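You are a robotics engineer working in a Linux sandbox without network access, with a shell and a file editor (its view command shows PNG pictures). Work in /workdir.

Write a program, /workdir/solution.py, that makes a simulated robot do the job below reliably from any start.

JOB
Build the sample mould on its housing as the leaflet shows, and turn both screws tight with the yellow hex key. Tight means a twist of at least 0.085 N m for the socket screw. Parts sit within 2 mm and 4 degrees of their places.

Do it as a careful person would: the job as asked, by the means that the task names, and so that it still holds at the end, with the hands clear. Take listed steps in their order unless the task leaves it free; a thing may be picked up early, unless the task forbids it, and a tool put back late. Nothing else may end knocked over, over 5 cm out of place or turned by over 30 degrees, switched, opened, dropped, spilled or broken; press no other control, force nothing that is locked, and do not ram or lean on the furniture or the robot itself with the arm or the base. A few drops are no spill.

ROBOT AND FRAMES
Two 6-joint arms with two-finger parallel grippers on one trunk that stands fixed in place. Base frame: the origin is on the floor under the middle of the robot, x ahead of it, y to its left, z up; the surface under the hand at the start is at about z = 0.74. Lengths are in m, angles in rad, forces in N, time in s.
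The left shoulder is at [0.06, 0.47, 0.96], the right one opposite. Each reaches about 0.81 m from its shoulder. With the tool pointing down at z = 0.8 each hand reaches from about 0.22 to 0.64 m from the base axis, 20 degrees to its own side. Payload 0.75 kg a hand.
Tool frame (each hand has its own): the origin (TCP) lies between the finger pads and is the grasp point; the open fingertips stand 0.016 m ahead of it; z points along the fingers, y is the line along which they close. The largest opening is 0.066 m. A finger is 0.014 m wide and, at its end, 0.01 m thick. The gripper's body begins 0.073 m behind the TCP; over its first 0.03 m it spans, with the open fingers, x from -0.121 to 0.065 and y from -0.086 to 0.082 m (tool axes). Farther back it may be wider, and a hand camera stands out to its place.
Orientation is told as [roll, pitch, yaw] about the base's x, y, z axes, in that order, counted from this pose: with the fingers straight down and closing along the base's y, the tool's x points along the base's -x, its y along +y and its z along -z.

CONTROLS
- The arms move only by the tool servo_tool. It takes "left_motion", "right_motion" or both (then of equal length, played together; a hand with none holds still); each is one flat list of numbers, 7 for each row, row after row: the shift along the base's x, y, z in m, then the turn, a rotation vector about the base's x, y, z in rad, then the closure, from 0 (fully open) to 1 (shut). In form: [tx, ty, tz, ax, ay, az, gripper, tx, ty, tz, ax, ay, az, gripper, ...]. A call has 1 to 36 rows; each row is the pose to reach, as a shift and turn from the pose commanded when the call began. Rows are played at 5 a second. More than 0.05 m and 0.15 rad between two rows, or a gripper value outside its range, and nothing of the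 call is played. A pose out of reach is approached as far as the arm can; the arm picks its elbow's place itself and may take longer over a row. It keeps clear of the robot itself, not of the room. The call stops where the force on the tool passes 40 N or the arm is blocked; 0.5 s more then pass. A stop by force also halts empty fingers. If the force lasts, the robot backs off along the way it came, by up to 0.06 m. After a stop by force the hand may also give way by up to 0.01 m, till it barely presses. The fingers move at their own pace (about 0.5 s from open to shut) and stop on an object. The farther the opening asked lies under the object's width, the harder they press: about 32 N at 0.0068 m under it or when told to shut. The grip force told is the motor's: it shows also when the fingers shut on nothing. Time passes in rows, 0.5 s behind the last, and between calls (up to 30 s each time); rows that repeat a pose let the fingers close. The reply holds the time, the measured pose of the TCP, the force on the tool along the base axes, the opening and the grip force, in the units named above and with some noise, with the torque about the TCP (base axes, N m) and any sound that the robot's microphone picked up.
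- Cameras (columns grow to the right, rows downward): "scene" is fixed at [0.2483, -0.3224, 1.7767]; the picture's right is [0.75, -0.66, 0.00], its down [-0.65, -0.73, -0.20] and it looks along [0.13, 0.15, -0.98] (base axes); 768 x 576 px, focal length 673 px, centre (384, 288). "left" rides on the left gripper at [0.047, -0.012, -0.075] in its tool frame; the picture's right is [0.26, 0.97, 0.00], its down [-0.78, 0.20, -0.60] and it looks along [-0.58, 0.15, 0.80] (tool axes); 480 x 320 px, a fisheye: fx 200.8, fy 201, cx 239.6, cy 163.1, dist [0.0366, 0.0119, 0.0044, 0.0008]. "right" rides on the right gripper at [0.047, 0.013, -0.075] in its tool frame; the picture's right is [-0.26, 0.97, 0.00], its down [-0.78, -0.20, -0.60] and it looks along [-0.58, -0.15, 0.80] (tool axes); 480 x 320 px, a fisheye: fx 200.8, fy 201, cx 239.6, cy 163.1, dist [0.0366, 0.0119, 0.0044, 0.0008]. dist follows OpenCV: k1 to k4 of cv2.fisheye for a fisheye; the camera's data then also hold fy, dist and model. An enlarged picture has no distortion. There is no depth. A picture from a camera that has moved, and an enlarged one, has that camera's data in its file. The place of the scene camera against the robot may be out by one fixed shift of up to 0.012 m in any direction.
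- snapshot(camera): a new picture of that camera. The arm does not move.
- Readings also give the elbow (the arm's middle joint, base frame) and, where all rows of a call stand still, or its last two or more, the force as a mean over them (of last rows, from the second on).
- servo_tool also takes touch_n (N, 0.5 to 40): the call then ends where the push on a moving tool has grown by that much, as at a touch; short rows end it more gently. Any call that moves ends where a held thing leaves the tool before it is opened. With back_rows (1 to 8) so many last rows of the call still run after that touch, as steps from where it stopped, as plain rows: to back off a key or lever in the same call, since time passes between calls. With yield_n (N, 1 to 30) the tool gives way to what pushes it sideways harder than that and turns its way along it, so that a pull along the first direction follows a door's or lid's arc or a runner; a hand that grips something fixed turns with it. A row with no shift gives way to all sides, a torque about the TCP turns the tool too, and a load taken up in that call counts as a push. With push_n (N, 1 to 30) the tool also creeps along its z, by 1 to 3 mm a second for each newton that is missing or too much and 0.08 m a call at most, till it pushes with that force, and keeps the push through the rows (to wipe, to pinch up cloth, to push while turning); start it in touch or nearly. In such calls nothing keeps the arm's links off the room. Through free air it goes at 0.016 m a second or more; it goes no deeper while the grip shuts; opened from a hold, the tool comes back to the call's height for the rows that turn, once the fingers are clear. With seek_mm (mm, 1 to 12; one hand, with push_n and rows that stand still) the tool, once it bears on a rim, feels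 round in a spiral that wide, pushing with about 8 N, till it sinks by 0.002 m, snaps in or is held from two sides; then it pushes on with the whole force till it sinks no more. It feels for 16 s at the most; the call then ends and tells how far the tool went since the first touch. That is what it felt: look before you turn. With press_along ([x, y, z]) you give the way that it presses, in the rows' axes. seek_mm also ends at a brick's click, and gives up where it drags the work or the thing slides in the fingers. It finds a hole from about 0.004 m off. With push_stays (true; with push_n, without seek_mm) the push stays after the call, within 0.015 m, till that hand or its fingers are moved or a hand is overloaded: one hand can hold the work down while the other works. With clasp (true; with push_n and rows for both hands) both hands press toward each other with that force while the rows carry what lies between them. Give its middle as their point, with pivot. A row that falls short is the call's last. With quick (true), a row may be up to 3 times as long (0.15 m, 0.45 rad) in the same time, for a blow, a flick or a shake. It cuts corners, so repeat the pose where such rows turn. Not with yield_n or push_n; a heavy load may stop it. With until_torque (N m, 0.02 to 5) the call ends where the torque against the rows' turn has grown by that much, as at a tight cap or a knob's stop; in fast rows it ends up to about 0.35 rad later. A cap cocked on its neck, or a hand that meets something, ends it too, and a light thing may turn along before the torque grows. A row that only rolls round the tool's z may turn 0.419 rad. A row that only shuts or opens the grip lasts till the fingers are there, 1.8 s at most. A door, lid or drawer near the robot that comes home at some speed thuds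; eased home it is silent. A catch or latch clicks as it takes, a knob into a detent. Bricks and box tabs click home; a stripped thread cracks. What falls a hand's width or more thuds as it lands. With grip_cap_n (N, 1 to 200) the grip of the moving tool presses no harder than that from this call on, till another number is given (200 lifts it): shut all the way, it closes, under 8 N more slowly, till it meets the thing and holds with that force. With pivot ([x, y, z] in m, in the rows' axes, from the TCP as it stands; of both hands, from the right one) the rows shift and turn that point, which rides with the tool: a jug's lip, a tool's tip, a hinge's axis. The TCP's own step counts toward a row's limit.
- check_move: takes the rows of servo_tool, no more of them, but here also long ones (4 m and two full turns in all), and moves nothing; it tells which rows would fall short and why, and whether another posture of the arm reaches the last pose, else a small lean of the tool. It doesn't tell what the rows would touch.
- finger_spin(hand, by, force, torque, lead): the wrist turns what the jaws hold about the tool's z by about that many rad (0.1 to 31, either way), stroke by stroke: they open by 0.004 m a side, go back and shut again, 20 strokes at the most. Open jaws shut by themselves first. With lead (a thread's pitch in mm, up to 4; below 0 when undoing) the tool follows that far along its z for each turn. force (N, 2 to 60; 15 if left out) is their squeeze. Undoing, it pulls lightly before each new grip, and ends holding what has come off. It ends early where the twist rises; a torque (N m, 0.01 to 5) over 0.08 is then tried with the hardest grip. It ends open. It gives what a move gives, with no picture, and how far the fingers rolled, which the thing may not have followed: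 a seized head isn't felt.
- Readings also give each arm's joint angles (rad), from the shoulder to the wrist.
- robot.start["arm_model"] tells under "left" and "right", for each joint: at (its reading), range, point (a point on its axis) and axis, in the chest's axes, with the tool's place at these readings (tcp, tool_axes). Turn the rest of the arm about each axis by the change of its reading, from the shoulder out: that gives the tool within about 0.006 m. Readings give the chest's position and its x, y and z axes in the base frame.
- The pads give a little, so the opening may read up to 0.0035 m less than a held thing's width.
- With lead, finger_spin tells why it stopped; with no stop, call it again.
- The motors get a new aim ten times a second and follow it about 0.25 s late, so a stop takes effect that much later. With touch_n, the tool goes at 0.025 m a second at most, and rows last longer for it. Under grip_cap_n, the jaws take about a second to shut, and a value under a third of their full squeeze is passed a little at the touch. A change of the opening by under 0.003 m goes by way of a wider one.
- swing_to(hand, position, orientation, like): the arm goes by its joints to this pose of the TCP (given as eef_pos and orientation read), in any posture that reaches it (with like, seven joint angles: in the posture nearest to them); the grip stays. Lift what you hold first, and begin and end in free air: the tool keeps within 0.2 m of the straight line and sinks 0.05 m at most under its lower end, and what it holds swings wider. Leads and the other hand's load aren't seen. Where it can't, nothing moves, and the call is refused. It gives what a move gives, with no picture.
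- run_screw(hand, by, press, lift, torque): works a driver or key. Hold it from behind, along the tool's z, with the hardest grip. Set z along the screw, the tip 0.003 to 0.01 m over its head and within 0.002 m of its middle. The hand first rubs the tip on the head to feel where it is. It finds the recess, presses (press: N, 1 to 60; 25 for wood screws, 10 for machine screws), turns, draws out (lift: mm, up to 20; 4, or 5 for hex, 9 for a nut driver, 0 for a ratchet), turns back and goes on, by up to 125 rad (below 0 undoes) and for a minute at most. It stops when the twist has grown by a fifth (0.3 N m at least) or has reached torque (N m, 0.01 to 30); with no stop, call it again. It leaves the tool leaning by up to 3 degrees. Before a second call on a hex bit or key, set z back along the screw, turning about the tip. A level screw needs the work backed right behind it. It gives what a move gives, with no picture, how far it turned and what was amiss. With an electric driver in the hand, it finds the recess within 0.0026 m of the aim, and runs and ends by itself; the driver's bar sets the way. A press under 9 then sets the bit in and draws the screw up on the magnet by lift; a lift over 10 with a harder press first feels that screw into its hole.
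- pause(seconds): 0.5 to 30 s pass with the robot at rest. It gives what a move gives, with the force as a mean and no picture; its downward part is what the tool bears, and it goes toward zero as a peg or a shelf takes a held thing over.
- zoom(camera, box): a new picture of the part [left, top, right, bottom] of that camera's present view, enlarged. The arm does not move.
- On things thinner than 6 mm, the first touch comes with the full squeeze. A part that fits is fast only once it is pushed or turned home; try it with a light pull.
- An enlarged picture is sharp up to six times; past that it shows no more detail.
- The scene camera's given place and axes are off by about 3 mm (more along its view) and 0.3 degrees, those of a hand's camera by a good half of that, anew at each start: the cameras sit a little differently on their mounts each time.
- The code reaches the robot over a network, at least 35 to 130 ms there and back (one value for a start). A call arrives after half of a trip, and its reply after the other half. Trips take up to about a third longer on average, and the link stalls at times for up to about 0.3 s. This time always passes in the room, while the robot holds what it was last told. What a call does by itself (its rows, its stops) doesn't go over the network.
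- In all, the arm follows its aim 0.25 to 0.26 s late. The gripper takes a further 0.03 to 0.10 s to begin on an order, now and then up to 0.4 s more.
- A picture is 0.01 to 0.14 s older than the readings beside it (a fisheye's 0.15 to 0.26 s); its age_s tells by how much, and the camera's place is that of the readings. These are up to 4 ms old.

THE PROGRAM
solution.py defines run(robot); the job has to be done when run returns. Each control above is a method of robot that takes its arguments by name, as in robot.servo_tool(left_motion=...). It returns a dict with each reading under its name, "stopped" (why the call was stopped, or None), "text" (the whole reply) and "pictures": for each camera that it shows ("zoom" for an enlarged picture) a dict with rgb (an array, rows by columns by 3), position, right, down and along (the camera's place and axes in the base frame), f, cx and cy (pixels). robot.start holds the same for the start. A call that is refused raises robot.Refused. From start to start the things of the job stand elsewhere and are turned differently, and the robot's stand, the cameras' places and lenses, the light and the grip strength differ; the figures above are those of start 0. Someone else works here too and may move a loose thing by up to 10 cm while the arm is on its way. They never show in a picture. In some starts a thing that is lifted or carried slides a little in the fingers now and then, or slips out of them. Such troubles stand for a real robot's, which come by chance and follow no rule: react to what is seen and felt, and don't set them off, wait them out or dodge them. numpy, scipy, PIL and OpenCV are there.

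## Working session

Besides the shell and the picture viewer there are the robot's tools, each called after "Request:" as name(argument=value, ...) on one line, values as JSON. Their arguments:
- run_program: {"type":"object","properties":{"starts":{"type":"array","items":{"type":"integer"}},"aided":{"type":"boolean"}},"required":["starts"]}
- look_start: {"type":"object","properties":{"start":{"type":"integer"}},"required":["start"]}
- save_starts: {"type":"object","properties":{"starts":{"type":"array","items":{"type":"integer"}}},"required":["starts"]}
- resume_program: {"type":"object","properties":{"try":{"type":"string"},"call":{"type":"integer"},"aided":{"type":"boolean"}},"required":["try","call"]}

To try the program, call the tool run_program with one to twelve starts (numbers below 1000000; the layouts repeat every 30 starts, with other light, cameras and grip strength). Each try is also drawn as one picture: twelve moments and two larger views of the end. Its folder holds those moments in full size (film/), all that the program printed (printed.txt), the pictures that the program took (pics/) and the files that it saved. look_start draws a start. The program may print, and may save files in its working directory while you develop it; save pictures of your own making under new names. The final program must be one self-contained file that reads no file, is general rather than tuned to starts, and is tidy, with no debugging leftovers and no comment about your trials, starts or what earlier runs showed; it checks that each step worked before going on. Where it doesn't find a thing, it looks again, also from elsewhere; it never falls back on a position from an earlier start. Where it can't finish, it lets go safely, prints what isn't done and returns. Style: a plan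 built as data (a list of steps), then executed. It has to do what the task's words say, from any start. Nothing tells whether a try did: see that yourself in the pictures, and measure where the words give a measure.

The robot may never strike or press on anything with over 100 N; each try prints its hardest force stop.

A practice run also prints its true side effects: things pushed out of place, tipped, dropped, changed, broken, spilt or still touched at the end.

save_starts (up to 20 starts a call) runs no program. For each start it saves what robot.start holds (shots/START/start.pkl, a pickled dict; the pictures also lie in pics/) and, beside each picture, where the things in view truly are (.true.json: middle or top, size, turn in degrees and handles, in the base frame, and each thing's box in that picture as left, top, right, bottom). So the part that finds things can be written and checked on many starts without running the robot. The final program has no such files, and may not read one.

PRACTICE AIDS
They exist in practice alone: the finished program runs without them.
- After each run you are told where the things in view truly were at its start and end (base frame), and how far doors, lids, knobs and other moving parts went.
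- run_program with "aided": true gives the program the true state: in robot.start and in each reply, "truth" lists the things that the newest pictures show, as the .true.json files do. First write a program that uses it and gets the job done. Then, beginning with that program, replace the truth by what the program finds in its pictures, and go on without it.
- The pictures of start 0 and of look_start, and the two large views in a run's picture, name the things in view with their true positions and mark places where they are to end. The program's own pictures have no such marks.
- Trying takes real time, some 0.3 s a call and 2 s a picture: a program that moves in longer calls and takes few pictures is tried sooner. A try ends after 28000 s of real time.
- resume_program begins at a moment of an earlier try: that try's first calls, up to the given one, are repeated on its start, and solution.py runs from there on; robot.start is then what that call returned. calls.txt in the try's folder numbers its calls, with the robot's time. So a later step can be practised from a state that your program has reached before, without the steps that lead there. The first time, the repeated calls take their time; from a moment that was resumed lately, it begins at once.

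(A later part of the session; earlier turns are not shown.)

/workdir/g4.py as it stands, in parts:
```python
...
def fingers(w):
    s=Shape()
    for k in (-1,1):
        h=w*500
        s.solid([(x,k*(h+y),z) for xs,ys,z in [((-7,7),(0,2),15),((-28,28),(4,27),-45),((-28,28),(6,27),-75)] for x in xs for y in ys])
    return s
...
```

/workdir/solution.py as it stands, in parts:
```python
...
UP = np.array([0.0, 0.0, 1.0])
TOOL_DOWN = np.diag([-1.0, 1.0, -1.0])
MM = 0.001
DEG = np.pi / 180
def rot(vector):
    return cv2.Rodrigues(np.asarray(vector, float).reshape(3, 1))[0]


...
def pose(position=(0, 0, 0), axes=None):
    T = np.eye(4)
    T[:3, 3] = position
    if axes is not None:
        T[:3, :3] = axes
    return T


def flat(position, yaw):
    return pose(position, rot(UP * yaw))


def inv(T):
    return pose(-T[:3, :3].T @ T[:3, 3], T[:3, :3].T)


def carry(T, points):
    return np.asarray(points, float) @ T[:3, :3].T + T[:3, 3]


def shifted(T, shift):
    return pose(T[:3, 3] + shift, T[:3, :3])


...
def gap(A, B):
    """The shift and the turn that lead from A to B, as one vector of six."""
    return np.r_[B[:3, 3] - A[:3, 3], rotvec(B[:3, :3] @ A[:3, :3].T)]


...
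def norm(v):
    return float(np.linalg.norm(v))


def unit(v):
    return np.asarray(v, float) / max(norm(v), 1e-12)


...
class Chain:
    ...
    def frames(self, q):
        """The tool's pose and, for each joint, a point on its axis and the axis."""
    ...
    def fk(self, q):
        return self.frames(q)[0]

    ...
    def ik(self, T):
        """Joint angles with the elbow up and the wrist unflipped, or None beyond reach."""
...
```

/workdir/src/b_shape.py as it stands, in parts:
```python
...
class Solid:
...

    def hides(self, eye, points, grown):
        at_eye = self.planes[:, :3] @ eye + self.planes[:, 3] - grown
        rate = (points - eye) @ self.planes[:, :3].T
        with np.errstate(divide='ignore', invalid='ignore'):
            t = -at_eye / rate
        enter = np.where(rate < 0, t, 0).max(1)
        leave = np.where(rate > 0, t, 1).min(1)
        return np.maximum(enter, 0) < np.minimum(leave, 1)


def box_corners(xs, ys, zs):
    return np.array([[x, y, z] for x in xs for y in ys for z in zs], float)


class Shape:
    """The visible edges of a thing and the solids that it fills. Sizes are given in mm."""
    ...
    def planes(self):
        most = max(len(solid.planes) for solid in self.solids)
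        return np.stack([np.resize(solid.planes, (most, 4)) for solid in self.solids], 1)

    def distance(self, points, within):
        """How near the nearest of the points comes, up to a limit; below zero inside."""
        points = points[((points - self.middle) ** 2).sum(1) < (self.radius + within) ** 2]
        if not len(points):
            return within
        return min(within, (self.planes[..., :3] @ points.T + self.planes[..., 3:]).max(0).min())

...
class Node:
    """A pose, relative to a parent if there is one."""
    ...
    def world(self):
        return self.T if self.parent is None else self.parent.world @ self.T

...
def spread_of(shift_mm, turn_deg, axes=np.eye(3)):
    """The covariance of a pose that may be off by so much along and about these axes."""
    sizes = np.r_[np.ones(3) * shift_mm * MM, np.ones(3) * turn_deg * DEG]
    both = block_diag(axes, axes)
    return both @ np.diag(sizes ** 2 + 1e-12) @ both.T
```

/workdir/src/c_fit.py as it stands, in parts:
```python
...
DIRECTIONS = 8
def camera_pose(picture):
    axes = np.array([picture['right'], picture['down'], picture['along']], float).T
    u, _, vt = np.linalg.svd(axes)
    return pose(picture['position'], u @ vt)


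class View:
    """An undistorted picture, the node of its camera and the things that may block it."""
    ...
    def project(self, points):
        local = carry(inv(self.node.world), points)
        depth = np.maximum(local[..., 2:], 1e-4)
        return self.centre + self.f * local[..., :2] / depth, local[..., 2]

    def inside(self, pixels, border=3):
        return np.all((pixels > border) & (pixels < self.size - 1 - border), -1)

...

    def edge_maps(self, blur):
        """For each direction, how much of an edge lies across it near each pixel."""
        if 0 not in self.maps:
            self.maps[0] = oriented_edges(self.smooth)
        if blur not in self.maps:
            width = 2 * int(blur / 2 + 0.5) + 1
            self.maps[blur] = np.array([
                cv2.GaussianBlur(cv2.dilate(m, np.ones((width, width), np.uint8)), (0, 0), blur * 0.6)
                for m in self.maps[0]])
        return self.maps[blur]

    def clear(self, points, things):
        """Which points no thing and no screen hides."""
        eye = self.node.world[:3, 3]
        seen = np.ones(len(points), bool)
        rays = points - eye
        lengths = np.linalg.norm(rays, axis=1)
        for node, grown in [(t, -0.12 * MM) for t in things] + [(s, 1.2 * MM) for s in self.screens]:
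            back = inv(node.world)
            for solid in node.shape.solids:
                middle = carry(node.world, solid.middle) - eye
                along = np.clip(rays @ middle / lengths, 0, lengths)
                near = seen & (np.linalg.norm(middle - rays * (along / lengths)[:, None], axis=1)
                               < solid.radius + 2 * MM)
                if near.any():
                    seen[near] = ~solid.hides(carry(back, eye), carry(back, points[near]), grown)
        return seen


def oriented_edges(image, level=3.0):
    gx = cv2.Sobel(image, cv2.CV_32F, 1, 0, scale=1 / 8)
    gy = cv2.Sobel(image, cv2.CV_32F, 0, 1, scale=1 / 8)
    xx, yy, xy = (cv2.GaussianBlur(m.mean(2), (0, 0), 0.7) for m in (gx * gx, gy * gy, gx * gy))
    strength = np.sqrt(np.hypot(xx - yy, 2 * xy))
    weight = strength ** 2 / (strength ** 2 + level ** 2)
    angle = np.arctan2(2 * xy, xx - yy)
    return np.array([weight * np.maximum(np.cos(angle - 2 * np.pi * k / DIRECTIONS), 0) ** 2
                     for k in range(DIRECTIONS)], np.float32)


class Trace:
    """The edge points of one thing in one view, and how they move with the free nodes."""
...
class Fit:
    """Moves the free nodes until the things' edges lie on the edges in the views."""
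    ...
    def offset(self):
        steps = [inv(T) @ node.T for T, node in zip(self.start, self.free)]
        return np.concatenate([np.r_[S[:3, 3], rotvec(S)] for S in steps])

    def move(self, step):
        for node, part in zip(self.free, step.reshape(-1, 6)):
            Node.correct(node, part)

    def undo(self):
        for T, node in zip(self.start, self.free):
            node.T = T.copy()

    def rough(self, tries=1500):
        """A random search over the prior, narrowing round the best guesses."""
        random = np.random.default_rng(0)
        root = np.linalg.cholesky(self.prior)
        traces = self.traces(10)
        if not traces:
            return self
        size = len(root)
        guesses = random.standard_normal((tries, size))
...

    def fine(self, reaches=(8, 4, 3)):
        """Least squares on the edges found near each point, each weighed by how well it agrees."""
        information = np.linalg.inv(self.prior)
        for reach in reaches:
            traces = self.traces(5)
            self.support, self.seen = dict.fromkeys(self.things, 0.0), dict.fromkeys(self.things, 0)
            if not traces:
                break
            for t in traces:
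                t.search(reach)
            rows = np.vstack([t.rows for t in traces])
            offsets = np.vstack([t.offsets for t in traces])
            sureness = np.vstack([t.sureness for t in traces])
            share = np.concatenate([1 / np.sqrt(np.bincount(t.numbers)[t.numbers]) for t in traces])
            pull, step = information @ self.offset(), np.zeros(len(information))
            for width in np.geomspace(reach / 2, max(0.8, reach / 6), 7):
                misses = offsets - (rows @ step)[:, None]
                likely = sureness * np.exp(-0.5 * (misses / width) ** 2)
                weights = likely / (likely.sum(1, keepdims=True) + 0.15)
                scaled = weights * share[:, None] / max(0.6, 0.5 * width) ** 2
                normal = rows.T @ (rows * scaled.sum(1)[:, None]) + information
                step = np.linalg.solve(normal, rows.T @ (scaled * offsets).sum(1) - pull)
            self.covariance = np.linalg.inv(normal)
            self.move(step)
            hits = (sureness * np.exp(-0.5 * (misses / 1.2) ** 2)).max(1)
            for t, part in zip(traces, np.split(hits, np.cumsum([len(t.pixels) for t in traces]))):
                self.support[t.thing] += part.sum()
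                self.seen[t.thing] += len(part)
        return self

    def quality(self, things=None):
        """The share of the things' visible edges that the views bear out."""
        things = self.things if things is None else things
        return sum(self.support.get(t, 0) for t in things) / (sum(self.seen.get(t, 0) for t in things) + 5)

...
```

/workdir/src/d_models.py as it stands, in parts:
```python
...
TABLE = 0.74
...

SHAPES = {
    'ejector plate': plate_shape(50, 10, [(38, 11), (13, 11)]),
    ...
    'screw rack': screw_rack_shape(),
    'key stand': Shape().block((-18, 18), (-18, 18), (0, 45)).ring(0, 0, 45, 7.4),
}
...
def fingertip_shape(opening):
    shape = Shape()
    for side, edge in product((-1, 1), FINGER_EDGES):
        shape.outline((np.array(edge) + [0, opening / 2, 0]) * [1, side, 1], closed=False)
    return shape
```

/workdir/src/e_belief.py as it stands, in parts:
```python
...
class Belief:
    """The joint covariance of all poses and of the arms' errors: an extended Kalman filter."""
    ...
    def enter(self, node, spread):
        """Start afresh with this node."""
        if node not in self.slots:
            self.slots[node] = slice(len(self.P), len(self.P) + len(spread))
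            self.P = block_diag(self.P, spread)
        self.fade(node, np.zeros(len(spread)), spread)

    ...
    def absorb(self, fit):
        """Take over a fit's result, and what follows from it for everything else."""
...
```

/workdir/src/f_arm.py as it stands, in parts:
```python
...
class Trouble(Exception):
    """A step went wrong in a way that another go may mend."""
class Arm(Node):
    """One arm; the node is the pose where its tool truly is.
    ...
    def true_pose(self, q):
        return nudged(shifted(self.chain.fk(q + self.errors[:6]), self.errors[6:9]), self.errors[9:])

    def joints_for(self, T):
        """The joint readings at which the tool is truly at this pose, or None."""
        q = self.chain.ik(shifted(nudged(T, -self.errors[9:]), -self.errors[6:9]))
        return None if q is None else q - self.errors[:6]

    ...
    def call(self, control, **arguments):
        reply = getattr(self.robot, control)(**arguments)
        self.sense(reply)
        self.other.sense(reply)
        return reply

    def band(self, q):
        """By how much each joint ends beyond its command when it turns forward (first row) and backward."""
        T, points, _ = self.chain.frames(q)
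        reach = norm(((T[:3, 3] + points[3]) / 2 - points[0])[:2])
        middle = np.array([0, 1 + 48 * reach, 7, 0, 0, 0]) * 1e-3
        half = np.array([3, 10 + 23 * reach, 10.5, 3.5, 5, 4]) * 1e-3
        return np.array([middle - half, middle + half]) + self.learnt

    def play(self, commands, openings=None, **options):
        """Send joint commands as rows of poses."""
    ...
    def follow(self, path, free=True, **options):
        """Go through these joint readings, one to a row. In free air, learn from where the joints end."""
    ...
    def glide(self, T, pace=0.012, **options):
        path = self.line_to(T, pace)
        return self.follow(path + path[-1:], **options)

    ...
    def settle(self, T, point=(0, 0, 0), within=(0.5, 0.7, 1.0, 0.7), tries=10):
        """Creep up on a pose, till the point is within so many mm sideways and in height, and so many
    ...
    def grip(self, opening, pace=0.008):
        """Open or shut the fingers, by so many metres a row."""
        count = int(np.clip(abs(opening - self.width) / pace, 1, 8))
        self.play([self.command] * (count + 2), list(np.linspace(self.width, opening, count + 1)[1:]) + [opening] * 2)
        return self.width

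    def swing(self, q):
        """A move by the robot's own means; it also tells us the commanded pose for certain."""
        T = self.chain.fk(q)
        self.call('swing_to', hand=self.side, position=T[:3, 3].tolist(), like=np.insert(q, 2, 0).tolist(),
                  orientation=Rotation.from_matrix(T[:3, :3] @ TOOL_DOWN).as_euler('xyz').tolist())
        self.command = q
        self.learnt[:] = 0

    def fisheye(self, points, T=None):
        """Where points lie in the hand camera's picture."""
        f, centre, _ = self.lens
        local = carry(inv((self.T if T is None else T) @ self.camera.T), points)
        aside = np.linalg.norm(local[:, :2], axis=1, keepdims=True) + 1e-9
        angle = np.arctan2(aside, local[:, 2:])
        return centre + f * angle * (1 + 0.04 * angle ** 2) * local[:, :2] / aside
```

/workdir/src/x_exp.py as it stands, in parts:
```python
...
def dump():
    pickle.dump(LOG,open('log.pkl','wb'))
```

```bash
cd /workdir && python3 - <<'E'
s=open('src/c_fit.py').read()
a=s.index('    def rough(self'); b=s.index('    def fine(self')
s=s[:a]+'''    def run(self, tries=800):
        """Search as widely as the prior asks for, then refine."""
        traces = self.traces(9)
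        if traces:
            root = np.linalg.cholesky(self.prior)
            rows = np.vstack([t.rows for t in traces]) @ root
            sweeps, ways = np.linalg.svd(rows / np.sqrt(len(rows)), full_matrices=False)[1:]
            if norm(sweeps) > 2.5:
                self.rough(traces, root @ ways[sweeps > 0.5][:8].T, norm(sweeps), tries)
            self.fine((7, 4, 3) if norm(sweeps) > 1.2 else (4, 3))
        return self

    def rough(self, traces, root, sweep, tries):
        """A random search over the prior, narrowing round the best guesses."""
        random = np.random.default_rng(0)
        size = root.shape[1]
        guesses = random.standard_normal((tries, size)) * random.choice([0.7, 1.4], (tries, 1))
        guesses[0] = 0
        count = sum(len(t.pixels) for t in traces)
        for blur in [b for b in (12, 8, 8, 5, 5, 3, 3, 2, 2) if b <= max(3, 0.7 * sweep)]:
            score = -0.004 * (guesses ** 2).sum(1)
            for t in traces:
                kind = np.round(np.arctan2(t.normals[:, 1], t.normals[:, 0]) / np.pi * DIRECTIONS).astype(int)
                moves = (t.motion @ root).reshape(-1, size).astype(np.float32)
                at = (guesses.astype(np.float32) @ moves.T).reshape(tries, -1, 2) + t.pixels.astype(np.float32)
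                score = score + t.view.edge_evidence(blur, kind % DIRECTIONS, at).sum(1) / count
            best = guesses[np.argsort(-score)[:tries // 25]]
            parents = best[(random.random(tries) ** 2 * len(best)).astype(int)]
            mix = best[random.integers(len(best), size=tries)] - best[random.integers(len(best), size=tries)]
            guesses = parents + mix * random.random((tries, 1)) * 0.7 + random.standard_normal((tries, size)) * min(
                0.3, 0.25 * blur / sweep)
            guesses[:len(best)] = best
        self.move(root @ guesses[0])

'''+s[b:]
a=s.index('    def edge_maps(self'); b=s.index('    def clear(self')
s=s[:a]+'''    def edge_evidence(self, blur, directions, pixels):
        """How much of an edge lies across these directions near these pixels."""
        if 0 not in self.maps:
            self.maps[0] = oriented_edges(self.smooth)
        shrink = max(1, blur // 2)
        if blur not in self.maps:
            kernel = np.ones((2 * int(blur / 2 + 0.5) + 1,) * 2, np.uint8)
            self.maps[blur] = np.array([
                cv2.GaussianBlur(cv2.dilate(m, kernel)[::shrink, ::shrink], (0, 0), 0.6 * blur / shrink)
                for m in self.maps[0]])
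        maps = self.maps[blur]
        columns, rows = (np.clip((pixels[..., k] / shrink + 0.5).astype(np.int32), 0, maps.shape[2 - k] - 1)
                         for k in (0, 1))
        return maps[directions, rows, columns]

'''+s[b:]
s=s.replace('''    angle = np.arctan2(2 * xy, xx - yy)
    return np.array([weight * np.maximum(np.cos(angle - 2 * np.pi * k / DIRECTIONS), 0) ** 2
                     for k in range(DIRECTIONS)], np.float32)''','''    cos, sin = (xx - yy) / (strength ** 2 + 1e-6), 2 * xy / (strength ** 2 + 1e-6)
    angles = np.arange(DIRECTIONS, dtype=np.float32) * np.float32(2 * np.pi / DIRECTIONS)
    return np.array([weight * np.maximum(cos * np.cos(a) + sin * np.sin(a), 0) ** 2 for a in angles], np.float32)''')
a=s.index('    def clear(self'); b=s.index('def oriented_edges')
s=s[:a]+'''    def clear(self, points, things):
        return in_sight(self.node.world[:3, 3], points, [(t.shape, t.world) for t in things], self.screens)


def in_sight(eye, points, bodies, screens):
    """Which points no body and no screen hides from the eye. Screens are less exact, so they count as larger."""
    seen = np.ones(len(points), bool)
    lengths = np.linalg.norm(points - eye, axis=1)
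    rays = (points - eye) / lengths[:, None]

    def passing(middle, radius):
        along = np.clip(rays @ middle, 0, lengths)
        return seen & (middle @ middle - along * (2 * rays @ middle - along) < (radius + 2 * MM) ** 2)

    for (shape, T), grown in [(b, -0.12 * MM) for b in bodies] + [(s, 1.2 * MM) for s in screens]:
        if not shape.solids or not passing(carry(T, shape.middle) - eye, shape.radius).any():
            continue
        local_eye, local = (eye - T[:3, 3]) @ T[:3, :3], (points - T[:3, 3]) @ T[:3, :3]
        for solid in shape.solids:
            near = passing(carry(T, solid.middle) - eye, solid.radius)
            if near.any() and solid.outside(local_eye) > grown:
                seen[near] = ~solid.hides(local_eye, local[near], grown)
    return seen


'''+s[b:]
open('src/c_fit.py','w').write(s)
s=open('src/b_shape.py').read()
s=s.replace('''    def hides(self''','''    def outside(self, point):
        return (self.planes[:, :3] @ point + self.planes[:, 3]).max()

    def hides(self''')
open('src/b_shape.py','w').write(s)
s=open('src/d_models.py').read()
s+='''

LINK_SHAPE = Shape(30).solid(box_corners((-45, 45), (-45, 45), (-20, 300)))
'''
s=s.replace("""    'key stand': Shape()""","""    'leaflet': leaflet_shape(),
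    'key stand': Shape()""")
s=s.replace("SHAPES = {",'''def leaflet_shape():
    return Shape(20).solid([(x, y, z) for x in (-210, 210) for y, z in ((-97, 0), (97, 0), (56, 265), (62, 265))])


SHAPES = {''')
open('src/d_models.py','w').write(s)
s=open('src/f_arm.py').read()
s=s.replace('''    def band(self, q):''','''    def bodies(self, q=None, loaded=True):
        """The shapes of the hand, of the two links and of the load, each with its pose."""
        q = self.q if q is None else q
        T, (_, points, axes) = self.true_pose(q), self.chain.frames(q)
        found = [(self.shape, T)]
        for a, b in (points[1:3], points[2:4]):
            along = unit(b - a)
            found.append((LINK_SHAPE, pose(a, np.c_[np.cross(axes[1], along), axes[1], along])))
        return found + ([(self.held.shape, T @ self.held.T)] if self.held and loaded else [])

    def band(self, q):''')
open('src/f_arm.py','w').write(s)
E
cat > src/g_cell.py <<'E'


# ---------------------------------------------------------------- the work cell: free paths and looks

class Thing(Node):
    def __init__(self, kind, T):
        super().__init__(T, shape=SHAPES[kind])
        self.kind, self.fixed = kind, False

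    @property
    def middle(self):
        return carry(self.world, self.shape.middle)

    @property
    def corners(self):
        return carry(self.world, self.shape.corners)


class Obstacles:
    """Bodies to keep clear of, and the table."""

    def __init__(self, bodies, table=TABLE):
        self.bodies, self.table = [(shape, T, inv(T)) for shape, T in bodies], table
        corners = [carry(T, shape.corners) for shape, T in bodies]
        self.low = np.array([c.min(0) for c in corners]).reshape(-1, 3)
        self.high = np.array([c.max(0) for c in corners]).reshape(-1, 3)

    def room(self, bodies, within):
        """How near these bodies come to an obstacle, up to a limit."""
        for shape, T in bodies:
            corners, back = carry(T, shape.corners), inv(T)
            low, high = corners.min(0), corners.max(0)
            within = min(within, low[2] - self.table)
            reach = max(within, 0)
            for k in np.flatnonzero(((self.low < high + reach) & (self.high > low - reach)).all(1)):
                other, place, other_back = self.bodies[k]
                within = min(within, other.distance(carry(other_back @ T, shape.skeleton), reach),
                             shape.distance(carry(back @ place, other.skeleton), reach))
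        return within


def tool_pose(position, yaw, tilt=0.0):
    """The tool pointing down and, by the tilt, towards the heading that its camera looks in."""
    return pose(position, rot(UP * yaw) @ rot([0, -tilt, 0]) @ TOOL_DOWN)


class Cell:
    """The robot and all that is known of the things before it."""

    def __init__(self, robot):
        self.robot, self.belief, self.things = robot, Belief(), []
        self.arms = [Arm(robot, side, self.belief) for side in ('left', 'right')]
        self.arms[0].other, self.arms[1].other = self.arms[::-1]
        self.overview = robot.start['pictures']['scene']
        self.scene = Node(camera_pose(self.overview))
        self.belief.enter(self.scene, spread_of((5, 5, 8), 0.3))

    def add(self, kind, T, spread):
        thing = Thing(kind, T)
        self.things.append(thing)
        self.belief.enter(thing, spread)
        return thing

    def all_of(self, kind):
        return [thing for thing in self.things if thing.kind == kind]

    def obstacles(self, without=(), table=TABLE):
        return Obstacles([(t.shape, t.world) for t in self.things
                          if t not in without and t.parent not in self.arms], table)

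    # -- moving

    def raised(self, arm, q, height):
        """The posture with the wrist lifted round the shoulder, and the tool turned as before."""
        T, points, axes = arm.chain.frames(q)
        wrist = points[3] - points[0]
        lifted = arm.chain.ik(shifted(T, rot(-axes[1] * height / norm(wrist)) @ wrist - wrist))
        return q if lifted is None or np.abs(lifted - q).max() > 1.2 else lifted

    def tucked(self, arm, q):
        """The posture drawn in towards the shoulder, high above the table."""
        return np.array([q[0], -0.35, 1.75, 0, 1.5, q[5]])

    def routes(self, arm, goal):
        start = arm.q
        if np.abs(goal - start).max() < 0.5:
            yield [start, goal]
        for height in (0.04, 0.09, 0.15, 0.22):
            yield [start, self.raised(arm, start, height), self.raised(arm, goal, height), goal]
        for height in (0.08, 0.16):
            ends = [self.raised(arm, q, height) for q in (start, goal)]
            for middle in ([(start + goal) / 2], [start, goal]):
                yield [start, ends[0]] + [self.tucked(arm, q) for q in middle] + [ends[1], goal]

    def rows_along(self, arm, corners):
        """Joint readings along a route, one to a row, with rounded corners and a soft start and stop."""
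        fine = np.vstack([np.linspace(a, b, 9)[:-1] for a, b in zip(corners, corners[1:])] + corners[-1:])
        poses = [arm.chain.fk(q) for q in fine]
        steps = [gap(a, b) for a, b in zip(poses, poses[1:])]
        clock = np.cumsum([0] + [max(norm(s[:3]) / 0.036, norm(s[3:]) / 0.125, 1e-6) for s in steps])
        times = np.linspace(0, clock[-1], int(clock[-1]) + 2)
        rows = np.array([np.interp(times, clock, column) for column in fine.T]).T
        padded = np.vstack([rows[:1], rows, rows[-1:], rows[-1:]])
        return (padded[:-2] + padded[1:-1] + padded[2:]) / 3

    def free_route(self, arm, goal):
        obstacles, partner = self.obstacles(), Obstacles(arm.other.bodies(), 0)
        ends = [(arm.true_pose(q)[:3, 3], obstacles.room(arm.bodies(q), 0.02)) for q in (arm.q, goal)]
        apart = min(0.045, 0.8 * partner.room(arm.bodies(), 0.06))

        def free(q):
            bodies = arm.bodies(q)
            margin = min([0.02] + [0.7 * room - MM + 0.15 * norm(bodies[0][1][:3, 3] - at) for at, room in ends])
            return obstacles.room(bodies, 0.02) >= margin and partner.room(bodies, 0.05) >= apart

        for corners in self.routes(arm, goal):
            rows = self.rows_along(arm, corners)
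            if all(free(q) for q in rows[::-1]) and all(free(q) for q in (rows[1:] + rows[:-1]) / 2):
                return list(rows)
        return None

    def travel(self, arm, T):
        """Bring the tool to a pose by a free path; the other arm makes way if need be."""
        goal = arm.joints_for(T)
        if goal is None or arm.chain.room(goal) < 0:
            raise Trouble(f'the {arm.side} hand cannot reach its place')
        rows = self.free_route(arm, goal)
        if rows is None and not self.parked(arm.other):
            self.park(arm.other, alone=True)
            rows = self.free_route(arm, goal)
        self.go(arm, rows)

    def go(self, arm, rows):
        if rows is None:
            raise Trouble(f'the {arm.side} hand has no free path')
        stopped = arm.follow(rows + rows[-1:])
        if stopped:
            raise Trouble(f'the {arm.side} hand was stopped on its way: {stopped}')

    def rest_pose(self, arm):
        return tool_pose([0.15, arm.sign * 0.72, 1.08], arm.sign * 1.2)

    def parked(self, arm):
        return norm(gap(arm.T, self.rest_pose(arm))[:3]) < 0.06

    def park(self, arm, alone=False):
        if self.parked(arm):
            return
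        if alone:
            self.go(arm, self.free_route(arm, arm.joints_for(self.rest_pose(arm))))
        else:
            self.travel(arm, self.rest_pose(arm))

    # -- looking

    def zoom(self, camera, pixels, size, least, node):
        """An enlarged view that takes in these pixels."""
        low, high = pixels.min(0), pixels.max(0)
        extent = np.minimum(np.maximum(high - low, least), size)
        corner = np.clip((low + high - extent) / 2, 0, size - extent)
        box = [int(v) for v in np.r_[corner, corner + extent]]
        picture = self.robot.zoom(camera=camera, box=box)['pictures']['zoom']
        return View(picture, node, [body for arm in self.arms for body in arm.bodies(loaded=False)])

    def hand_view(self, arm, points, margin=10):
        size = arm.lens[2]
        pixels = arm.fisheye(points)
        pixels = np.clip(np.vstack([pixels - margin, pixels + margin]), size * [0.14, 0.02], size * [0.86, 0.98])
        return self.zoom(arm.side, pixels, size, 56, arm.camera)

    def scene_view(self, points, margin=8):
        whole = View(self.overview, self.scene)
        pixels = whole.project(points)[0]
        return self.zoom('scene', np.vstack([pixels - margin, pixels + margin]), whole.size, whole.size / 6, self.scene)

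    def study(self, views, things, least=0.4, tries=800):
        """Fit the things to the views. If the views bear them out, learn from it and return True."""
        things = [t for t in things if any(v.inside(v.project(t.corners)[0], -20).any() for v in views)]
        if not things:
            return False
        fit = self.belief.fit(views, things, self.things).run(tries)
        if fit.quality() < least:
            fit.undo()
            return False
        self.belief.absorb(fit)
        return True

    def landmarks(self):
        return [thing for thing in self.things if thing.fixed and thing.kind != 'leaflet']

    def find_fingertips(self, arm):
        """Learn where the camera sits against the open fingers."""
        tips = Node(np.eye(4), arm, fingertip_shape(arm.width / MM))
        view = self.hand_view(arm, carry(arm.T, np.vstack(tips.shape.lines)))
        view.screens = []
        fit = self.belief.fit([view], [tips]).run(2000)
        if fit.quality() < 0.7:
            fit.undo()
            return False
        self.belief.absorb(fit)
        return True
E
cat > src/y_dev.py <<'E'


import pickle, time, os, sys, traceback
LOGF = open('log.txt', 'w')
CALLS = [0]
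NOW = [0.0]
def mmdeg(g): return np.round(np.r_[g[:3] / MM, g[3:] / DEG], 2)
np.set_printoptions(precision=4, suppress=True, linewidth=200)
def log(*a):
    print(f'[{CALLS[0]} {NOW[0]:.0f}s]', *a, file=LOGF, flush=True)
class Spy:
    def __init__(s, robot):
        s.r = robot; s.start = robot.start; s.Refused = robot.Refused; s.truth = robot.start.get('truth')
    def __getattr__(s, n):
        f = getattr(s.r, n)
        def g(**k):
            r = f(**k); CALLS[0] += 1; NOW[0] = r.get('time') or NOW[0]; s.last = r
            if r.get('truth'): s.truth = r['truth']
            if r.get('stopped'): log('STOPPED', n, r['stopped'])
            for line in r.get('text', '').split('\n'):
                if any(w in line for w in ('sound', 'heard', 'short', 'reach')): log('NOTE', line[:200])
            return r
        return g
def overlay(view, things, blockers=()):
    im = np.ascontiguousarray(view.rgb.astype(np.uint8))
    for t in things:
        tr = Trace(view, t, list(dict.fromkeys(list(things) + list(blockers))), [], 5)
        for p in tr.pixels: cv2.circle(im, tuple(np.round(p * 16).astype(int).tolist()), 10, (255, 0, 255), -1, cv2.LINE_AA, 4)
    return im
os.makedirs('ov', exist_ok=True)
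_zoom = Cell.zoom
def zoom(s, camera, *a):
    v = _zoom(s, camera, *a); v.tag = f'{CALLS[0]:04d}_{camera[0]}'; v.shown = []
    return v
Cell.zoom = zoom
_run = Fit.run
def frun(s, *a, **k):
    t0 = time.process_time(); _run(s, *a, **k)
    if all(hasattr(v, 'tag') for v in s.views) and not QUIET[0]:
        off = s.offset().reshape(-1, 6)
        log('fit', [v.tag for v in s.views], f'Q={s.quality():.2f} cpu={time.process_time() - t0:.1f}',
            ' '.join(f"{getattr(t, 'kind', '?')[:7]}:{s.quality([t]):.2f}/{s.seen.get(t, 0)}" for t in s.things if s.seen.get(t, 0)),
            '|', ' '.join(f"{getattr(n, 'kind', getattr(n, 'side', 'cam'))[:7]}{np.round(mmdeg(o), 1).tolist()}" for n, o in zip(s.free, off) if np.abs(mmdeg(o)).max() > 0.5))
        for v in s.views:
            v.shown = list(dict.fromkeys(v.shown + s.things))
            cv2.imwrite(f'ov/{v.tag}.jpg', overlay(v, v.shown, s.blockers)[..., ::-1], [1, 88])
    return s
QUIET = [False]
Fit.run = frun
NAMES = {'ejector plate': 'ejector plate', 'retainer plate': 'retainer plate', 'core plate': 'core plate', 'core insert': 'insert',
         'cavity plate': 'cavity plate', 'sprue bush': 'bush', 'ejector pin': 'pin', 'return spring': 'spring', 'socket screw': 'screw'}
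def from_truth(cell):
    tr = cell.robot.start['truth']
    pin = max((t['centre'] for t in tr if t['name'] == 'ejector pin'), key=lambda c: c[1]); o = np.array([pin[0], pin[1], TABLE])
    for kind, d in (('housing', (.17, -.205)), ('pin rack', (0, -.055)), ('screw rack', (-.015, -.475)), ('key stand', (.09, -.585))):
        cell.add(kind, flat(o + [*d, 0], -90 * DEG), spread_of((1, 1, .05), (.02, .02, .3)) if kind != 'screw rack' else spread_of((8, 8, .05), (.02, .02, .3))).fixed = True
    cell.add('key', flat(o + [.09, -.585, .004], -90 * DEG), spread_of((1, 1, .1), (1, 1, 2)))
    cell.add('leaflet', flat(o + [.42, -.205, 0], -90 * DEG), spread_of(1, 1)).fixed = True
    for t in tr:
        if t['name'] in NAMES:
            cell.add(NAMES[t['name']], flat([*t['centre'][:2], t['foot_top_z'][0]], t['yaw'] * DEG), spread_of((1, 1, .05), (.1, .1, 1)))
E
cat > e8.py <<'E'
def run(robot):
    cell=Cell(Spy(robot)); from_truth(cell); L,R=cell.arms
    cell.park(L)
    H=cell.all_of('housing')[0].middle
    for arm,spots in ((R,[([-.2,-.2,.2],.6,.2),([-.2,-.35,.16],-.7,0),([-.1,-.15,.17],1.8,.5),([-.1,-.3,.2],-2.4,0)]),(L,[([-.2,.3,.2],-.6,.2),([-.15,.35,.16],-1.8,.5)])):
        for k,(d,yaw,tilt) in enumerate(spots):
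            cell.travel(arm,tool_pose(H+d,yaw,tilt))
            if k==0: log('tips',cell.find_fingertips(arm),arm.camera.T[:3,3])
            v=cell.hand_view(arm,carry(arm.camera.world,[[-.7,-.6,1],[.7,.45,1]]),0)
            cell.study([v],[t for t in cell.things if t.kind!='leaflet'],tries=2000)
            log(arm.side,arm.errors[:6]/DEG,arm.errors[6:9]/MM,mmdeg(arm.errors[9:]))
    cell.park(L)
    rg=np.random.default_rng(0)
    for k in range(10):
        T=tool_pose(H+[-.02,-.03,.115]+rg.uniform(-1,1,3)*[.02,.02,0] if k<6 else [.35,-.4,.86]+rg.uniform(-1,1,3)*[.05,.05,0],rg.uniform(.3,1.5),rg.uniform(.2,.5))
        cell.travel(R,shifted(T,[0,0,.02])); log('travel',mmdeg(gap(R.T,shifted(T,[0,0,.02]))))
        R.glide(T,.005); log('glide',mmdeg(gap(R.T,T)))
        for j in range(8):
            c=CALLS[0]; ok=R.settle(T,within=(.4,.6,1,.7),tries=1)
            if CALLS[0]>c: log('   ',mmdeg(gap(R.T,T)))
            if ok: break
        R.glide(shifted(T,[0,0,-.005]),.0025); log('down',mmdeg(gap(R.T,shifted(T,[0,0,-.005]))))
    # touch the table
    R.grip(0.0)
    P=np.array([.30,-.30,0]) if H[1]<-.16 else np.array([.47,-.27,0])
    P=np.array([.47,-.27,0])
    for tilt,roll,op in ((0,0,0),(.6,0,0),(-.5,0,0),(0,.35,0),(0,-.35,0)):
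        T=tool_pose(P+[0,0,.78],.5,tilt); T=T@pose(axes=rot([roll,0,0]))
        cell.travel(R,shifted(T,[0,0,.02])); R.glide(shifted(T,[0,0,-.015]),.005); R.settle(shifted(T,[0,0,-.015]))
        R.glide(shifted(T,[0,0,-.03]),.002,free=False)
        v=cell.hand_view(R,carry(R.camera.world,[[-.9,-.8,1],[.9,.45,1]]),0)
        cell.study([v],[t for t in cell.things if t.kind!='leaflet'])
        log('touch',tilt,roll,round((R.T[2,3]-TABLE)*1e3,2),R.T[2,:3],R.wrench[:3])
        R.glide(shifted(T,[0,0,.02]),free=False)
E
cat > mk.sh <<'E'
#!/bin/bash
cd /workdir; cat src/[a-w]_*.py src/y_dev.py "$@" > solution.py; python3 -m py_compile solution.py && wc -l solution.py
E
chmod +x mk.sh; ./mk.sh e8.py
```

```text
1248 solution.py
```

Request:
run_program(starts=[0], aided=true)

```text
start 0: the program ran to its end; ended at 255 s after 178 calls; force stops 1, the hardest at 40 N; side effects: none; picture: runs/010_start0/film.png
truly, at the start (base frame, m): ejector plate middle [0.416, -0.101, 0.745], turned -173.0 degrees; retainer plate middle [0.592, 0.051, 0.745], turned -87.0 degrees; core plate middle [0.462, 0.029, 0.75], turned -102.0 degrees; core insert middle [0.384, -0.186, 0.748], turned -89.0 degrees; cavity plate middle [0.55, -0.375, 0.75], turned -91.0 degrees; sprue bush middle [0.357, -0.547, 0.753], turned -26.0 degrees; ejector pin middle [0.38, 0.055, 0.78], turned -90.0 degrees; return spring middle [0.657, -0.167, 0.754], turned 146.0 degrees; ejector pin middle [0.38, 0.018, 0.78], turned -90.0 degrees; return spring middle [0.405, -0.381, 0.754], turned 110.0 degrees; socket screw middle [0.295, -0.217, 0.75], turned -8.0 degrees; socket screw middle [0.315, -0.311, 0.75], turned 170.0 degrees; t-handle hex key middle [0.47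, -0.53, 0.796], turned -90.0 degrees
truly, at the end (base frame, m): ejector plate middle [0.416, -0.101, 0.745], turned -173.0 degrees; retainer plate middle [0.592, 0.051, 0.745], turned -87.0 degrees; core plate middle [0.462, 0.029, 0.75], turned -102.0 degrees; core insert middle [0.384, -0.186, 0.748], turned -89.0 degrees; cavity plate middle [0.55, -0.375, 0.75], turned -91.0 degrees; sprue bush middle [0.357, -0.547, 0.753], turned -26.0 degrees; ejector pin middle [0.38, 0.055, 0.78], turned -90.0 degrees; return spring middle [0.657, -0.167, 0.754], turned 146.0 degrees; ejector pin middle [0.38, 0.018, 0.78], turned -90.0 degrees; return spring middle [0.405, -0.381, 0.754], turned 110.0 degrees; socket screw middle [0.295, -0.217, 0.75], turned -8.0 degrees; socket screw middle [0.315, -0.311, 0.75], turned 170.0 degrees; t-handle hex key middle [0.47, -0.53, 0.796], turned -90.0 degrees; leaflet middle [0.794, -0.253, 0.873], turned -91.0 degrees
```

```bash
cd /workdir && cut -c1-260 $(ls -d runs/*|tail -1)/log.txt
```

```text
[3 10s] fit ['0003_r'] Q=0.93 cpu=0.2 ?:0.93/160 | cam[1.3, 1.9, 2.3, 0.1, -0.2, 0.2]
[3 10s] tips True [ 0.0444  0.0127 -0.0751]
[4 10s] fit ['0004_r'] Q=0.79 cpu=0.6 housing:0.68/264 screw r:0.71/40 ejector:0.72/17 insert:0.79/93 cavity :0.84/143 spring:0.75/39 spring:0.86/66 | screw r[0.7, 0.4, -0.0, 0.0, -0.0, 0.1] ejector[0.3, -0.4, 0.0, -0.0, 0.0, -0.8] insert[-0.7, -0.2, 0.0, 0.0,
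[4 10s] right [ 0.0478 -0.32   -0.055   0.562  -2.2155  0.5968] [-6.3533 -1.5176 -0.1695] [-0.1  -0.02 -0.    0.07 -0.03  0.  ]
[6 15s] fit ['0006_r'] Q=0.78 cpu=0.3 screw r:0.74/90 key sta:0.83/65 key:0.69/50 bush:0.72/126 | key sta[0.2, 0.6, -0.0, 0.0, -0.0, 0.1] right[0.3, 0.0, 0.6, 0.2, -0.0, -0.0]
[6 15s] right [ 0.1131 -0.253  -0.0788  0.4502 -2.2263  0.696 ] [-6.7312 -1.2733 -0.2766] [-0.02 -0.02 -0.22 -0.05  0.07  0.04]
[8 21s] fit ['0008_r'] Q=0.80 cpu=0.6 housing:0.77/352 pin rac:0.81/122 ejector:0.87/122 retaine:0.67/28 core pl:0.75/149 insert:0.70/105 pin:0.71/28 pin:0.69/28 screw:0.65/39 | pin rac[-0.9, -0.0, 0.0, 0.0, 0.0, -0.0] pin[0.3, 0.7, -0.0, -0.0, 0.0, 0.0] right
[8 21s] right [ 0.079   0.0023  0.0974  0.5943 -2.7933  0.5815] [-8.6507 -2.5281  1.2826] [-0.53 -0.56 -0.22  0.1   0.03 -0.1 ]
[11 31s] fit ['0011_r'] Q=0.81 cpu=0.3 screw r:0.84/161 key sta:0.77/65 key:0.54/34 bush:0.74/105 spring:0.84/66 screw:0.65/36 | key[-0.4, -0.1, -0.0, -0.3, 0.3, 0.6] screw[-1.0, 0.6, -0.0, 0.0, -0.0, -0.0] right[-0.5, 0.0, -0.7, -0.3, -0.0, -0.0]
[11 31s] right [ 0.0471 -0.0656  0.1017  0.4749 -2.7593  0.615 ] [-8.7715 -1.8435  1.2903] [-0.12 -0.39  0.21 -0.11 -0.11  0.06]
[13 38s] fit ['0013_l'] Q=0.93 cpu=0.2 ?:0.93/164 | cam[2.6, 0.8, 2.9, 0.1, 0.2, -0.2]
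[13 38s] tips True [ 0.0451 -0.0108 -0.0736]
[14 38s] fit ['0014_l'] Q=0.76 cpu=0.7 housing:0.61/194 pin rac:0.74/144 ejector:0.64/13 retaine:0.85/109 core pl:0.79/187 pin:0.71/34 spring:0.75/38 pin:0.64/34 | pin rac[0.6, 0.2, 0.0, -0.0, -0.0, 0.1] left[2.5, 5.1, 1.9, 0.6, 2.4, -5.5]
[14 38s] left [-0.4011  0.1772  0.0485  1.2285  1.9402  4.623 ] [6.2343 0.7358 0.7821] [ 0.1   0.01  0.01 -0.06  0.13  0.02]
[16 43s] fit ['0016_l'] Q=0.80 cpu=0.8 housing:0.74/68 pin rac:0.68/140 screw r:0.64/87 key sta:0.70/28 key:0.69/19 ejector:0.87/95 retaine:0.84/51 core pl:0.90/214 insert:0.80/68 cavity :0.77/74 bush:0.61/57 pin:0.79/36 pin:0.69/28 spring:0.68/33 screw:0.54/3
[16 43s] left [-0.6331  0.3331 -0.1124  1.868   2.0341  4.2425] [6.6643 2.1666 1.0317] [ 0.18  0.39  0.26 -0.3   0.2   0.04]
[18 57s] travel [-2.14 -3.19 -5.91 -1.13  0.83 -0.25]
[19 59s] glide [ 2.08  0.51  1.44  0.13  0.1  -0.05]
[20 60s]     [1.03 0.18 1.7  0.04 0.48 0.08]
[21 61s]     [-0.96 -0.9   0.96 -0.09  0.68  0.06]
[22 62s]     [-0.78 -0.6   0.99  0.26  0.58 -0.45]
[23 62s]     [ 1.58  1.74  2.37  0.98 -0.21 -0.23]
[24 63s]     [ 0.18  0.08 -0.82  0.28 -0.04  0.33]
[25 64s]     [-1.29 -1.22 -1.07  0.09  0.32  0.3 ]
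[26 65s]     [ 0.27  0.45  0.34  0.62 -0.23  0.32]
[27 66s]     [ 0.38  0.14  0.64  0.73 -0.18  0.08]
[28 67s] down [-2.77  2.88 -1.03 -0.01  0.43 -0.06]
[29 70s] travel [ 0.04  0.2  -1.57 -0.39 -0.39 -0.1 ]
[30 72s] glide [-0.05 -2.02 -0.3  -0.38  0.08  0.11]
[31 73s]     [ 0.86 -0.22  1.66  0.39 -0.01 -0.24]
[32 73s]     [ 0.57 -0.16  1.68  0.44 -0.32  0.11]
[33 74s]     [ 1.17  0.07  1.45  0.79 -0.61 -0.37]
[34 75s]     [ 0.09  0.34  0.82  0.93 -0.4  -0.31]
[35 76s]     [-0.32 -0.53 -0.58  0.64 -0.52 -0.26]
[36 77s]     [-0.91  0.14 -0.09  0.71 -0.6   0.24]
[37 78s]     [ 0.47  0.34  0.36  0.82 -0.77 -0.2 ]
[38 79s]     [ 0.08  0.23  0.15  0.8  -0.78  0.08]
[39 80s] down [ 0.33 -0.62 -0.87  0.01  0.13 -0.05]
[40 83s] travel [ 1.5   0.85 -1.12 -0.06  0.19 -0.12]
[41 85s] glide [-1.6  -0.97 -0.26 -0.12  0.35 -0.17]
[42 86s]     [ 0.1   0.29  2.6  -0.04  0.06  0.34]
[43 86s]     [ 3.11  1.68  3.6   0.64 -1.08  0.02]
[44 87s]     [-2.53  1.55 -0.85  0.01  0.34 -0.12]
[45 88s]     [-1.28 -0.28 -3.35 -0.51 -0.09 -0.03]
[46 89s]     [-1.17 -0.64 -3.03 -0.84  0.22 -0.16]
[47 90s]     [ 0.6   0.56 -0.69 -0.74 -0.05 -0.16]
[48 91s]     [ 1.02  0.35 -0.2  -0.78  0.06 -0.16]
[49 92s]     [-0.24 -0.55  0.03 -1.02  0.51 -0.07]
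[50 93s] down [-0.2  -1.88  0.65 -0.36  0.19  0.07]
[51 95s] travel [ 0.07 -0.46 -1.2  -0.44 -0.    0.06]
[52 97s] glide [-0.05 -1.56 -0.91 -0.25  0.22 -0.12]
[53 98s]     [ 0.36  0.1   1.24  0.23  0.24 -0.23]
[54 98s]     [ 0.56  0.2   1.64  0.23  0.24 -0.23]
[55 99s]     [0.86 0.09 1.85 0.2  0.06 0.24]
[56 100s]     [-0.53  0.02  2.67  0.06  0.62 -0.2 ]
[57 101s]     [ 1.15  1.18  2.3   0.47 -0.09  0.1 ]
[58 102s]     [ 0.06 -0.11 -0.94  0.2  -0.01  0.11]
[59 102s]     [-0.16 -0.09 -1.04  0.12 -0.08  0.02]
[60 103s]     [-0.36 -0.18 -1.16  0.05  0.01  0.02]
[61 105s] down [ 0.4   0.61  4.51  0.33 -0.34  0.09]
[62 107s] travel [ 1.7   0.67 -1.95 -0.41 -0.65 -0.18]
[63 109s] glide [-1.66 -0.17 -2.47 -0.26  0.45  0.12]
[64 110s]     [ 0.01 -0.08  0.71 -0.1   0.   -0.  ]
[65 111s]     [-3.62 -3.07 -8.56 -0.32  0.23 -0.26]
[66 112s]     [-2.36 -1.1  -2.55 -0.21  0.3   0.01]
[67 112s]     [ 0.9   1.23  2.24  0.04 -0.12 -0.02]
[68 113s]     [-0.11  1.02 -1.65 -0.47  0.47 -0.2 ]
[69 114s]     [-0.12  1.17 -0.98 -0.65  0.63 -0.06]
[70 115s]     [ 1.68  0.92  1.78 -0.75  0.92  0.15]
[71 116s]     [ 2.09  0.01  1.35 -0.81  1.07  0.19]
[72 117s] down [ 1.47 -0.2   3.02 -0.17  0.06  0.01]
[73 119s] travel [ 0.26 -1.02 -2.49  0.05 -0.24  0.12]
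[74 121s] glide [-0.3   0.25 -1.8  -0.28  0.16  0.06]
[75 121s]     [-0.22  0.77 -0.1  -0.28  0.16  0.18]
[76 122s]     [ 0.44 -0.1   2.95 -0.47 -0.28  0.23]
[77 123s]     [-0.05 -0.2   1.45 -0.46 -0.15 -0.24]
[78 124s]     [ 0.15  0.27  1.39 -0.32 -0.39 -0.31]
[79 125s]     [-0.43  0.32 -0.71 -0.1  -0.31 -0.48]
[80 126s]     [-0.42  0.2  -1.7  -0.13 -0.49 -0.26]
[81 126s]     [-0.75  0.32  2.04 -0.12 -0.86  0.02]
[82 127s]     [ 0.25  0.07  2.22  0.09 -1.24 -0.53]
[83 129s] down [-1.2   1.22 -1.59  0.24  0.33  0.03]
[84 132s] travel [ 0.37 -1.1  -2.22 -0.62 -0.18 -0.17]
[85 134s] glide [ 0.87  0.02  0.95 -0.26 -0.31  0.03]
[86 135s]     [ 0.57 -0.3   1.7  -0.01 -0.13  0.07]
[87 136s]     [ 0.29  0.28  1.82 -0.15  0.05 -0.11]
[88 137s]     [ 0.3  -0.08  1.73 -0.33  0.06  0.15]
[89 138s]     [-1.24  0.42  0.97 -0.9   0.59 -0.15]
[90 138s]     [ 0.95 -0.2   1.11 -1.33 -0.16 -0.25]
[91 139s]     [ 0.89  0.7   0.54 -1.67 -0.12  0.17]
[92 140s]     [ 0.7   0.52  0.65 -1.77 -0.08  0.11]
[93 141s]     [-0.87 -0.58  0.04 -2.06  0.44 -0.15]
[94 143s] down [-0.19 -0.24 -1.15 -0.34  0.01  0.13]
[95 144s] travel [ 0.36  1.07 -2.44 -0.29  0.12 -0.21]
[96 146s] glide [-1.21 -0.71 -0.34 -0.13  0.08  0.1 ]
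[97 147s]     [-0.12 -0.67  0.98  0.12 -0.17  0.03]
[98 148s]     [ 0.08 -0.57  1.38  0.16 -0.23  0.01]
[99 149s]     [ 0.28  0.08  1.25  0.46 -0.11 -0.16]
[100 150s]     [ 0.17  0.26  0.73  0.53 -0.   -0.18]
[101 150s]     [ 0.08 -0.41 -0.6   0.33  0.19 -0.02]
[102 151s]     [-0.03  0.66 -0.5   0.55  0.16 -0.08]
[103 152s]     [ 0.07 -0.37 -0.53  0.59  0.21  0.06]
[104 154s] down [ 0.79  1.4  -0.71  0.41 -0.21  0.21]
[105 156s] travel [ 0.42 -1.85 -1.75 -0.83  0.27 -0.4 ]
[106 158s] glide [-0.25  0.16  0.13 -0.08  0.19 -0.33]
[107 160s] down [-0.84 -0.11  0.45 -0.05  0.18 -0.21]
[108 161s] travel [-2.76  0.94 -5.23 -0.09  0.91 -0.24]
[109 163s] glide [ 1.43 -1.88 -0.87  0.11  0.29 -0.19]
[110 164s]     [ 1.64 -0.25  2.21  0.22 -0.   -0.32]
[111 165s]     [-0.25 -0.27  1.22 -0.45  0.42  0.52]
[112 166s]     [-0.66 -0.15  1.43 -0.4   0.94  0.24]
[113 167s]     [-0.23  0.98  1.6  -0.19  0.97 -0.58]
[114 168s]     [-0.38 -2.77  1.37 -1.68  0.69  1.31]
[115 169s]     [ 0.15 -0.48  1.67 -0.57  0.85  0.26]
[116 169s]     [-0.45  0.34 -0.3  -0.32  1.16  0.08]
[117 170s]     [-1.03  0.46 -2.25 -0.32  1.54  0.1 ]
[118 172s] down [ 0.77 -0.18 -0.1   0.03 -0.26 -0.32]
[127 186s] fit ['0127_r'] Q=0.00 cpu=0.0  | 
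[127 186s] touch 0 0 16.71 [ 0.0097 -0.0008 -1.    ] [-6.2 -3.6 20.2]
[142 204s] fit ['0142_r'] Q=0.00 cpu=0.0  | 
[142 204s] touch 0.6 0 17.9 [-0.5738 -0.0002 -0.819 ] [-6.5 -2.7 19.4]
[149 216s] STOPPED servo_tool stopped in row 1 (right hand): the force on the tool passed its limit at 40 N (the readings are from after the stop); the commanded pose is now the measured one
[151 219s] fit ['0151_r'] Q=0.76 cpu=0.2 insert:0.61/12 spring:0.68/11 | right[-0.4, 0.6, 2.1, -0.1, -0.2, -0.2]
[151 219s] touch -0.5 0 20.42 [ 0.4447  0.0004 -0.8957] [-7.4 -4.4  5.6]
[166 237s] fit ['0166_r'] Q=0.79 cpu=0.1 cavity :0.79/35 | right[0.4, 0.3, -1.0, -0.1, 0.1, -0.0]
[166 237s] touch 0 0.35 19.71 [-0.0197 -0.3397 -0.9403] [-10.6  -2.7  18.6]
[177 252s] fit ['0177_r'] Q=0.65 cpu=0.2 ejector:0.37/3 insert:0.63/47 | right[-0.2, -0.6, -0.2, -0.1, 0.1, 0.0]
[177 252s] touch 0 -0.35 18.22 [ 0.0003  0.3464 -0.9381] [-3.5 -4.7 22.9]
```

```bash
cd /workdir && cat > e9.py <<'E'
def run(robot):
    cell=Cell(Spy(robot)); L,R=cell.arms
    cell.park(L); S=[]
    q0=R.chain.ik(tool_pose([0.55,-0.2,0.92],.5,.1)); log(q0)
    R.swing(q0); c=q0+[0,0,0,0,0,0]; T=R.chain.fk(c)
    def rec(tag): S.append((tag,R.q-R.command,R.wrench,R.T[:3,3]-T[:3,3],NOW[0],cell.robot.last.get('right_mean force')))
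    for k in range(12): R.call('pause',seconds=.5); rec('pause')
    for k in range(14): R.play([c]); rec('still1')
    for k in range(8): R.play([c]*5); rec('still5')
    for k in range(10): L.play([L.command+.01*(-1)**k]); rec('other')
    for st in (.0001,.0005,.002,.008):
        for k in range(14):
            R.play([R.chain.ik(shifted(T,[0,0,st*(k%2==0)]))]); rec(f'step{st}')
    for k in range(14):
        R.play([R.chain.ik(shifted(T,[0,0,.008])),c,c,c]); rec(f'pulse')
    for k in range(14):
        R.swing(R.chain.ik(shifted(T,[0,0,.002*(k%2==0)]))); rec('swing')
    for k in range(14):
        R.swing(c+.06*(-1)**k*0+np.array([.05,-.05,.05,.05,.05,.05])*(k%2==0)); rec('swingbig%d'%(k%2))
    for k in range(14):
        R.play([c+np.array([.05,-.05,.05,.05,.05,.05])*(k%2==0)]); rec('playbig%d'%(k%2))
    for k in range(14):
        R.play([c+np.array([.05,-.05,.05,.05,.05,.05])*(k%2==0)]*4); rec('playbigrep%d'%(k%2))
    pickle.dump(S,open('steps.pkl','wb'))
    for tag in dict.fromkeys(x[0] for x in S):
        E=[x for x in S if x[0]==tag]
        log(tag,'dt',round((E[-1][4]-E[0][4])/(len(E)-1),2),'lag',(np.mean([x[1] for x in E],0)*1e3).round(1),'sd',(np.std([x[1] for x in E],0)*1e3).round(1),'pos sd',(np.std([x[3] for x in E],0)*1e3).round(2),'Fx',[x[2][0].round(0).item() for x in E])
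E
./mk.sh e9.py
```

```text
1241 solution.py
```

Request:
run_program(starts=[0], aided=true)

```text
start 0: the program ran to its end; ended at 177 s after 172 calls; force stops 0; side effects: none; picture: runs/011_start0/film.png
truly, at the start (base frame, m): ejector plate middle [0.416, -0.101, 0.745], turned -173.0 degrees; retainer plate middle [0.592, 0.051, 0.745], turned -87.0 degrees; core plate middle [0.462, 0.029, 0.75], turned -102.0 degrees; core insert middle [0.384, -0.186, 0.748], turned -89.0 degrees; cavity plate middle [0.55, -0.375, 0.75], turned -91.0 degrees; sprue bush middle [0.357, -0.547, 0.753], turned -26.0 degrees; ejector pin middle [0.38, 0.055, 0.78], turned -90.0 degrees; return spring middle [0.657, -0.167, 0.754], turned 146.0 degrees; ejector pin middle [0.38, 0.018, 0.78], turned -90.0 degrees; return spring middle [0.405, -0.381, 0.754], turned 110.0 degrees; socket screw middle [0.295, -0.217, 0.75], turned -8.0 degrees; socket screw middle [0.315, -0.311, 0.75], turned 170.0 degrees; t-handle hex key middle [0.47, -0.53, 0.796], turned -90.0 degrees
truly, at the end (base frame, m): ejector plate middle [0.416, -0.101, 0.745], turned -173.0 degrees; retainer plate middle [0.592, 0.051, 0.745], turned -87.0 degrees; core plate middle [0.462, 0.029, 0.75], turned -102.0 degrees; core insert middle [0.384, -0.186, 0.748], turned -89.0 degrees; cavity plate middle [0.55, -0.375, 0.75], turned -91.0 degrees; sprue bush middle [0.357, -0.547, 0.753], turned -26.0 degrees; ejector pin middle [0.38, 0.055, 0.78], turned -90.0 degrees; return spring middle [0.657, -0.167, 0.754], turned 146.0 degrees; ejector pin middle [0.38, 0.018, 0.78], turned -90.0 degrees; return spring middle [0.405, -0.381, 0.754], turned 110.0 degrees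; socket screw middle [0.295, -0.217, 0.75], turned -8.0 degrees; socket screw middle [0.315, -0.311, 0.75], turned 170.0 degrees; leaflet middle [0.794, -0.253, 0.873], turned -91.0 degrees; t-handle hex key middle [0.47, -0.53, 0.796], turned -90.0 degrees
```

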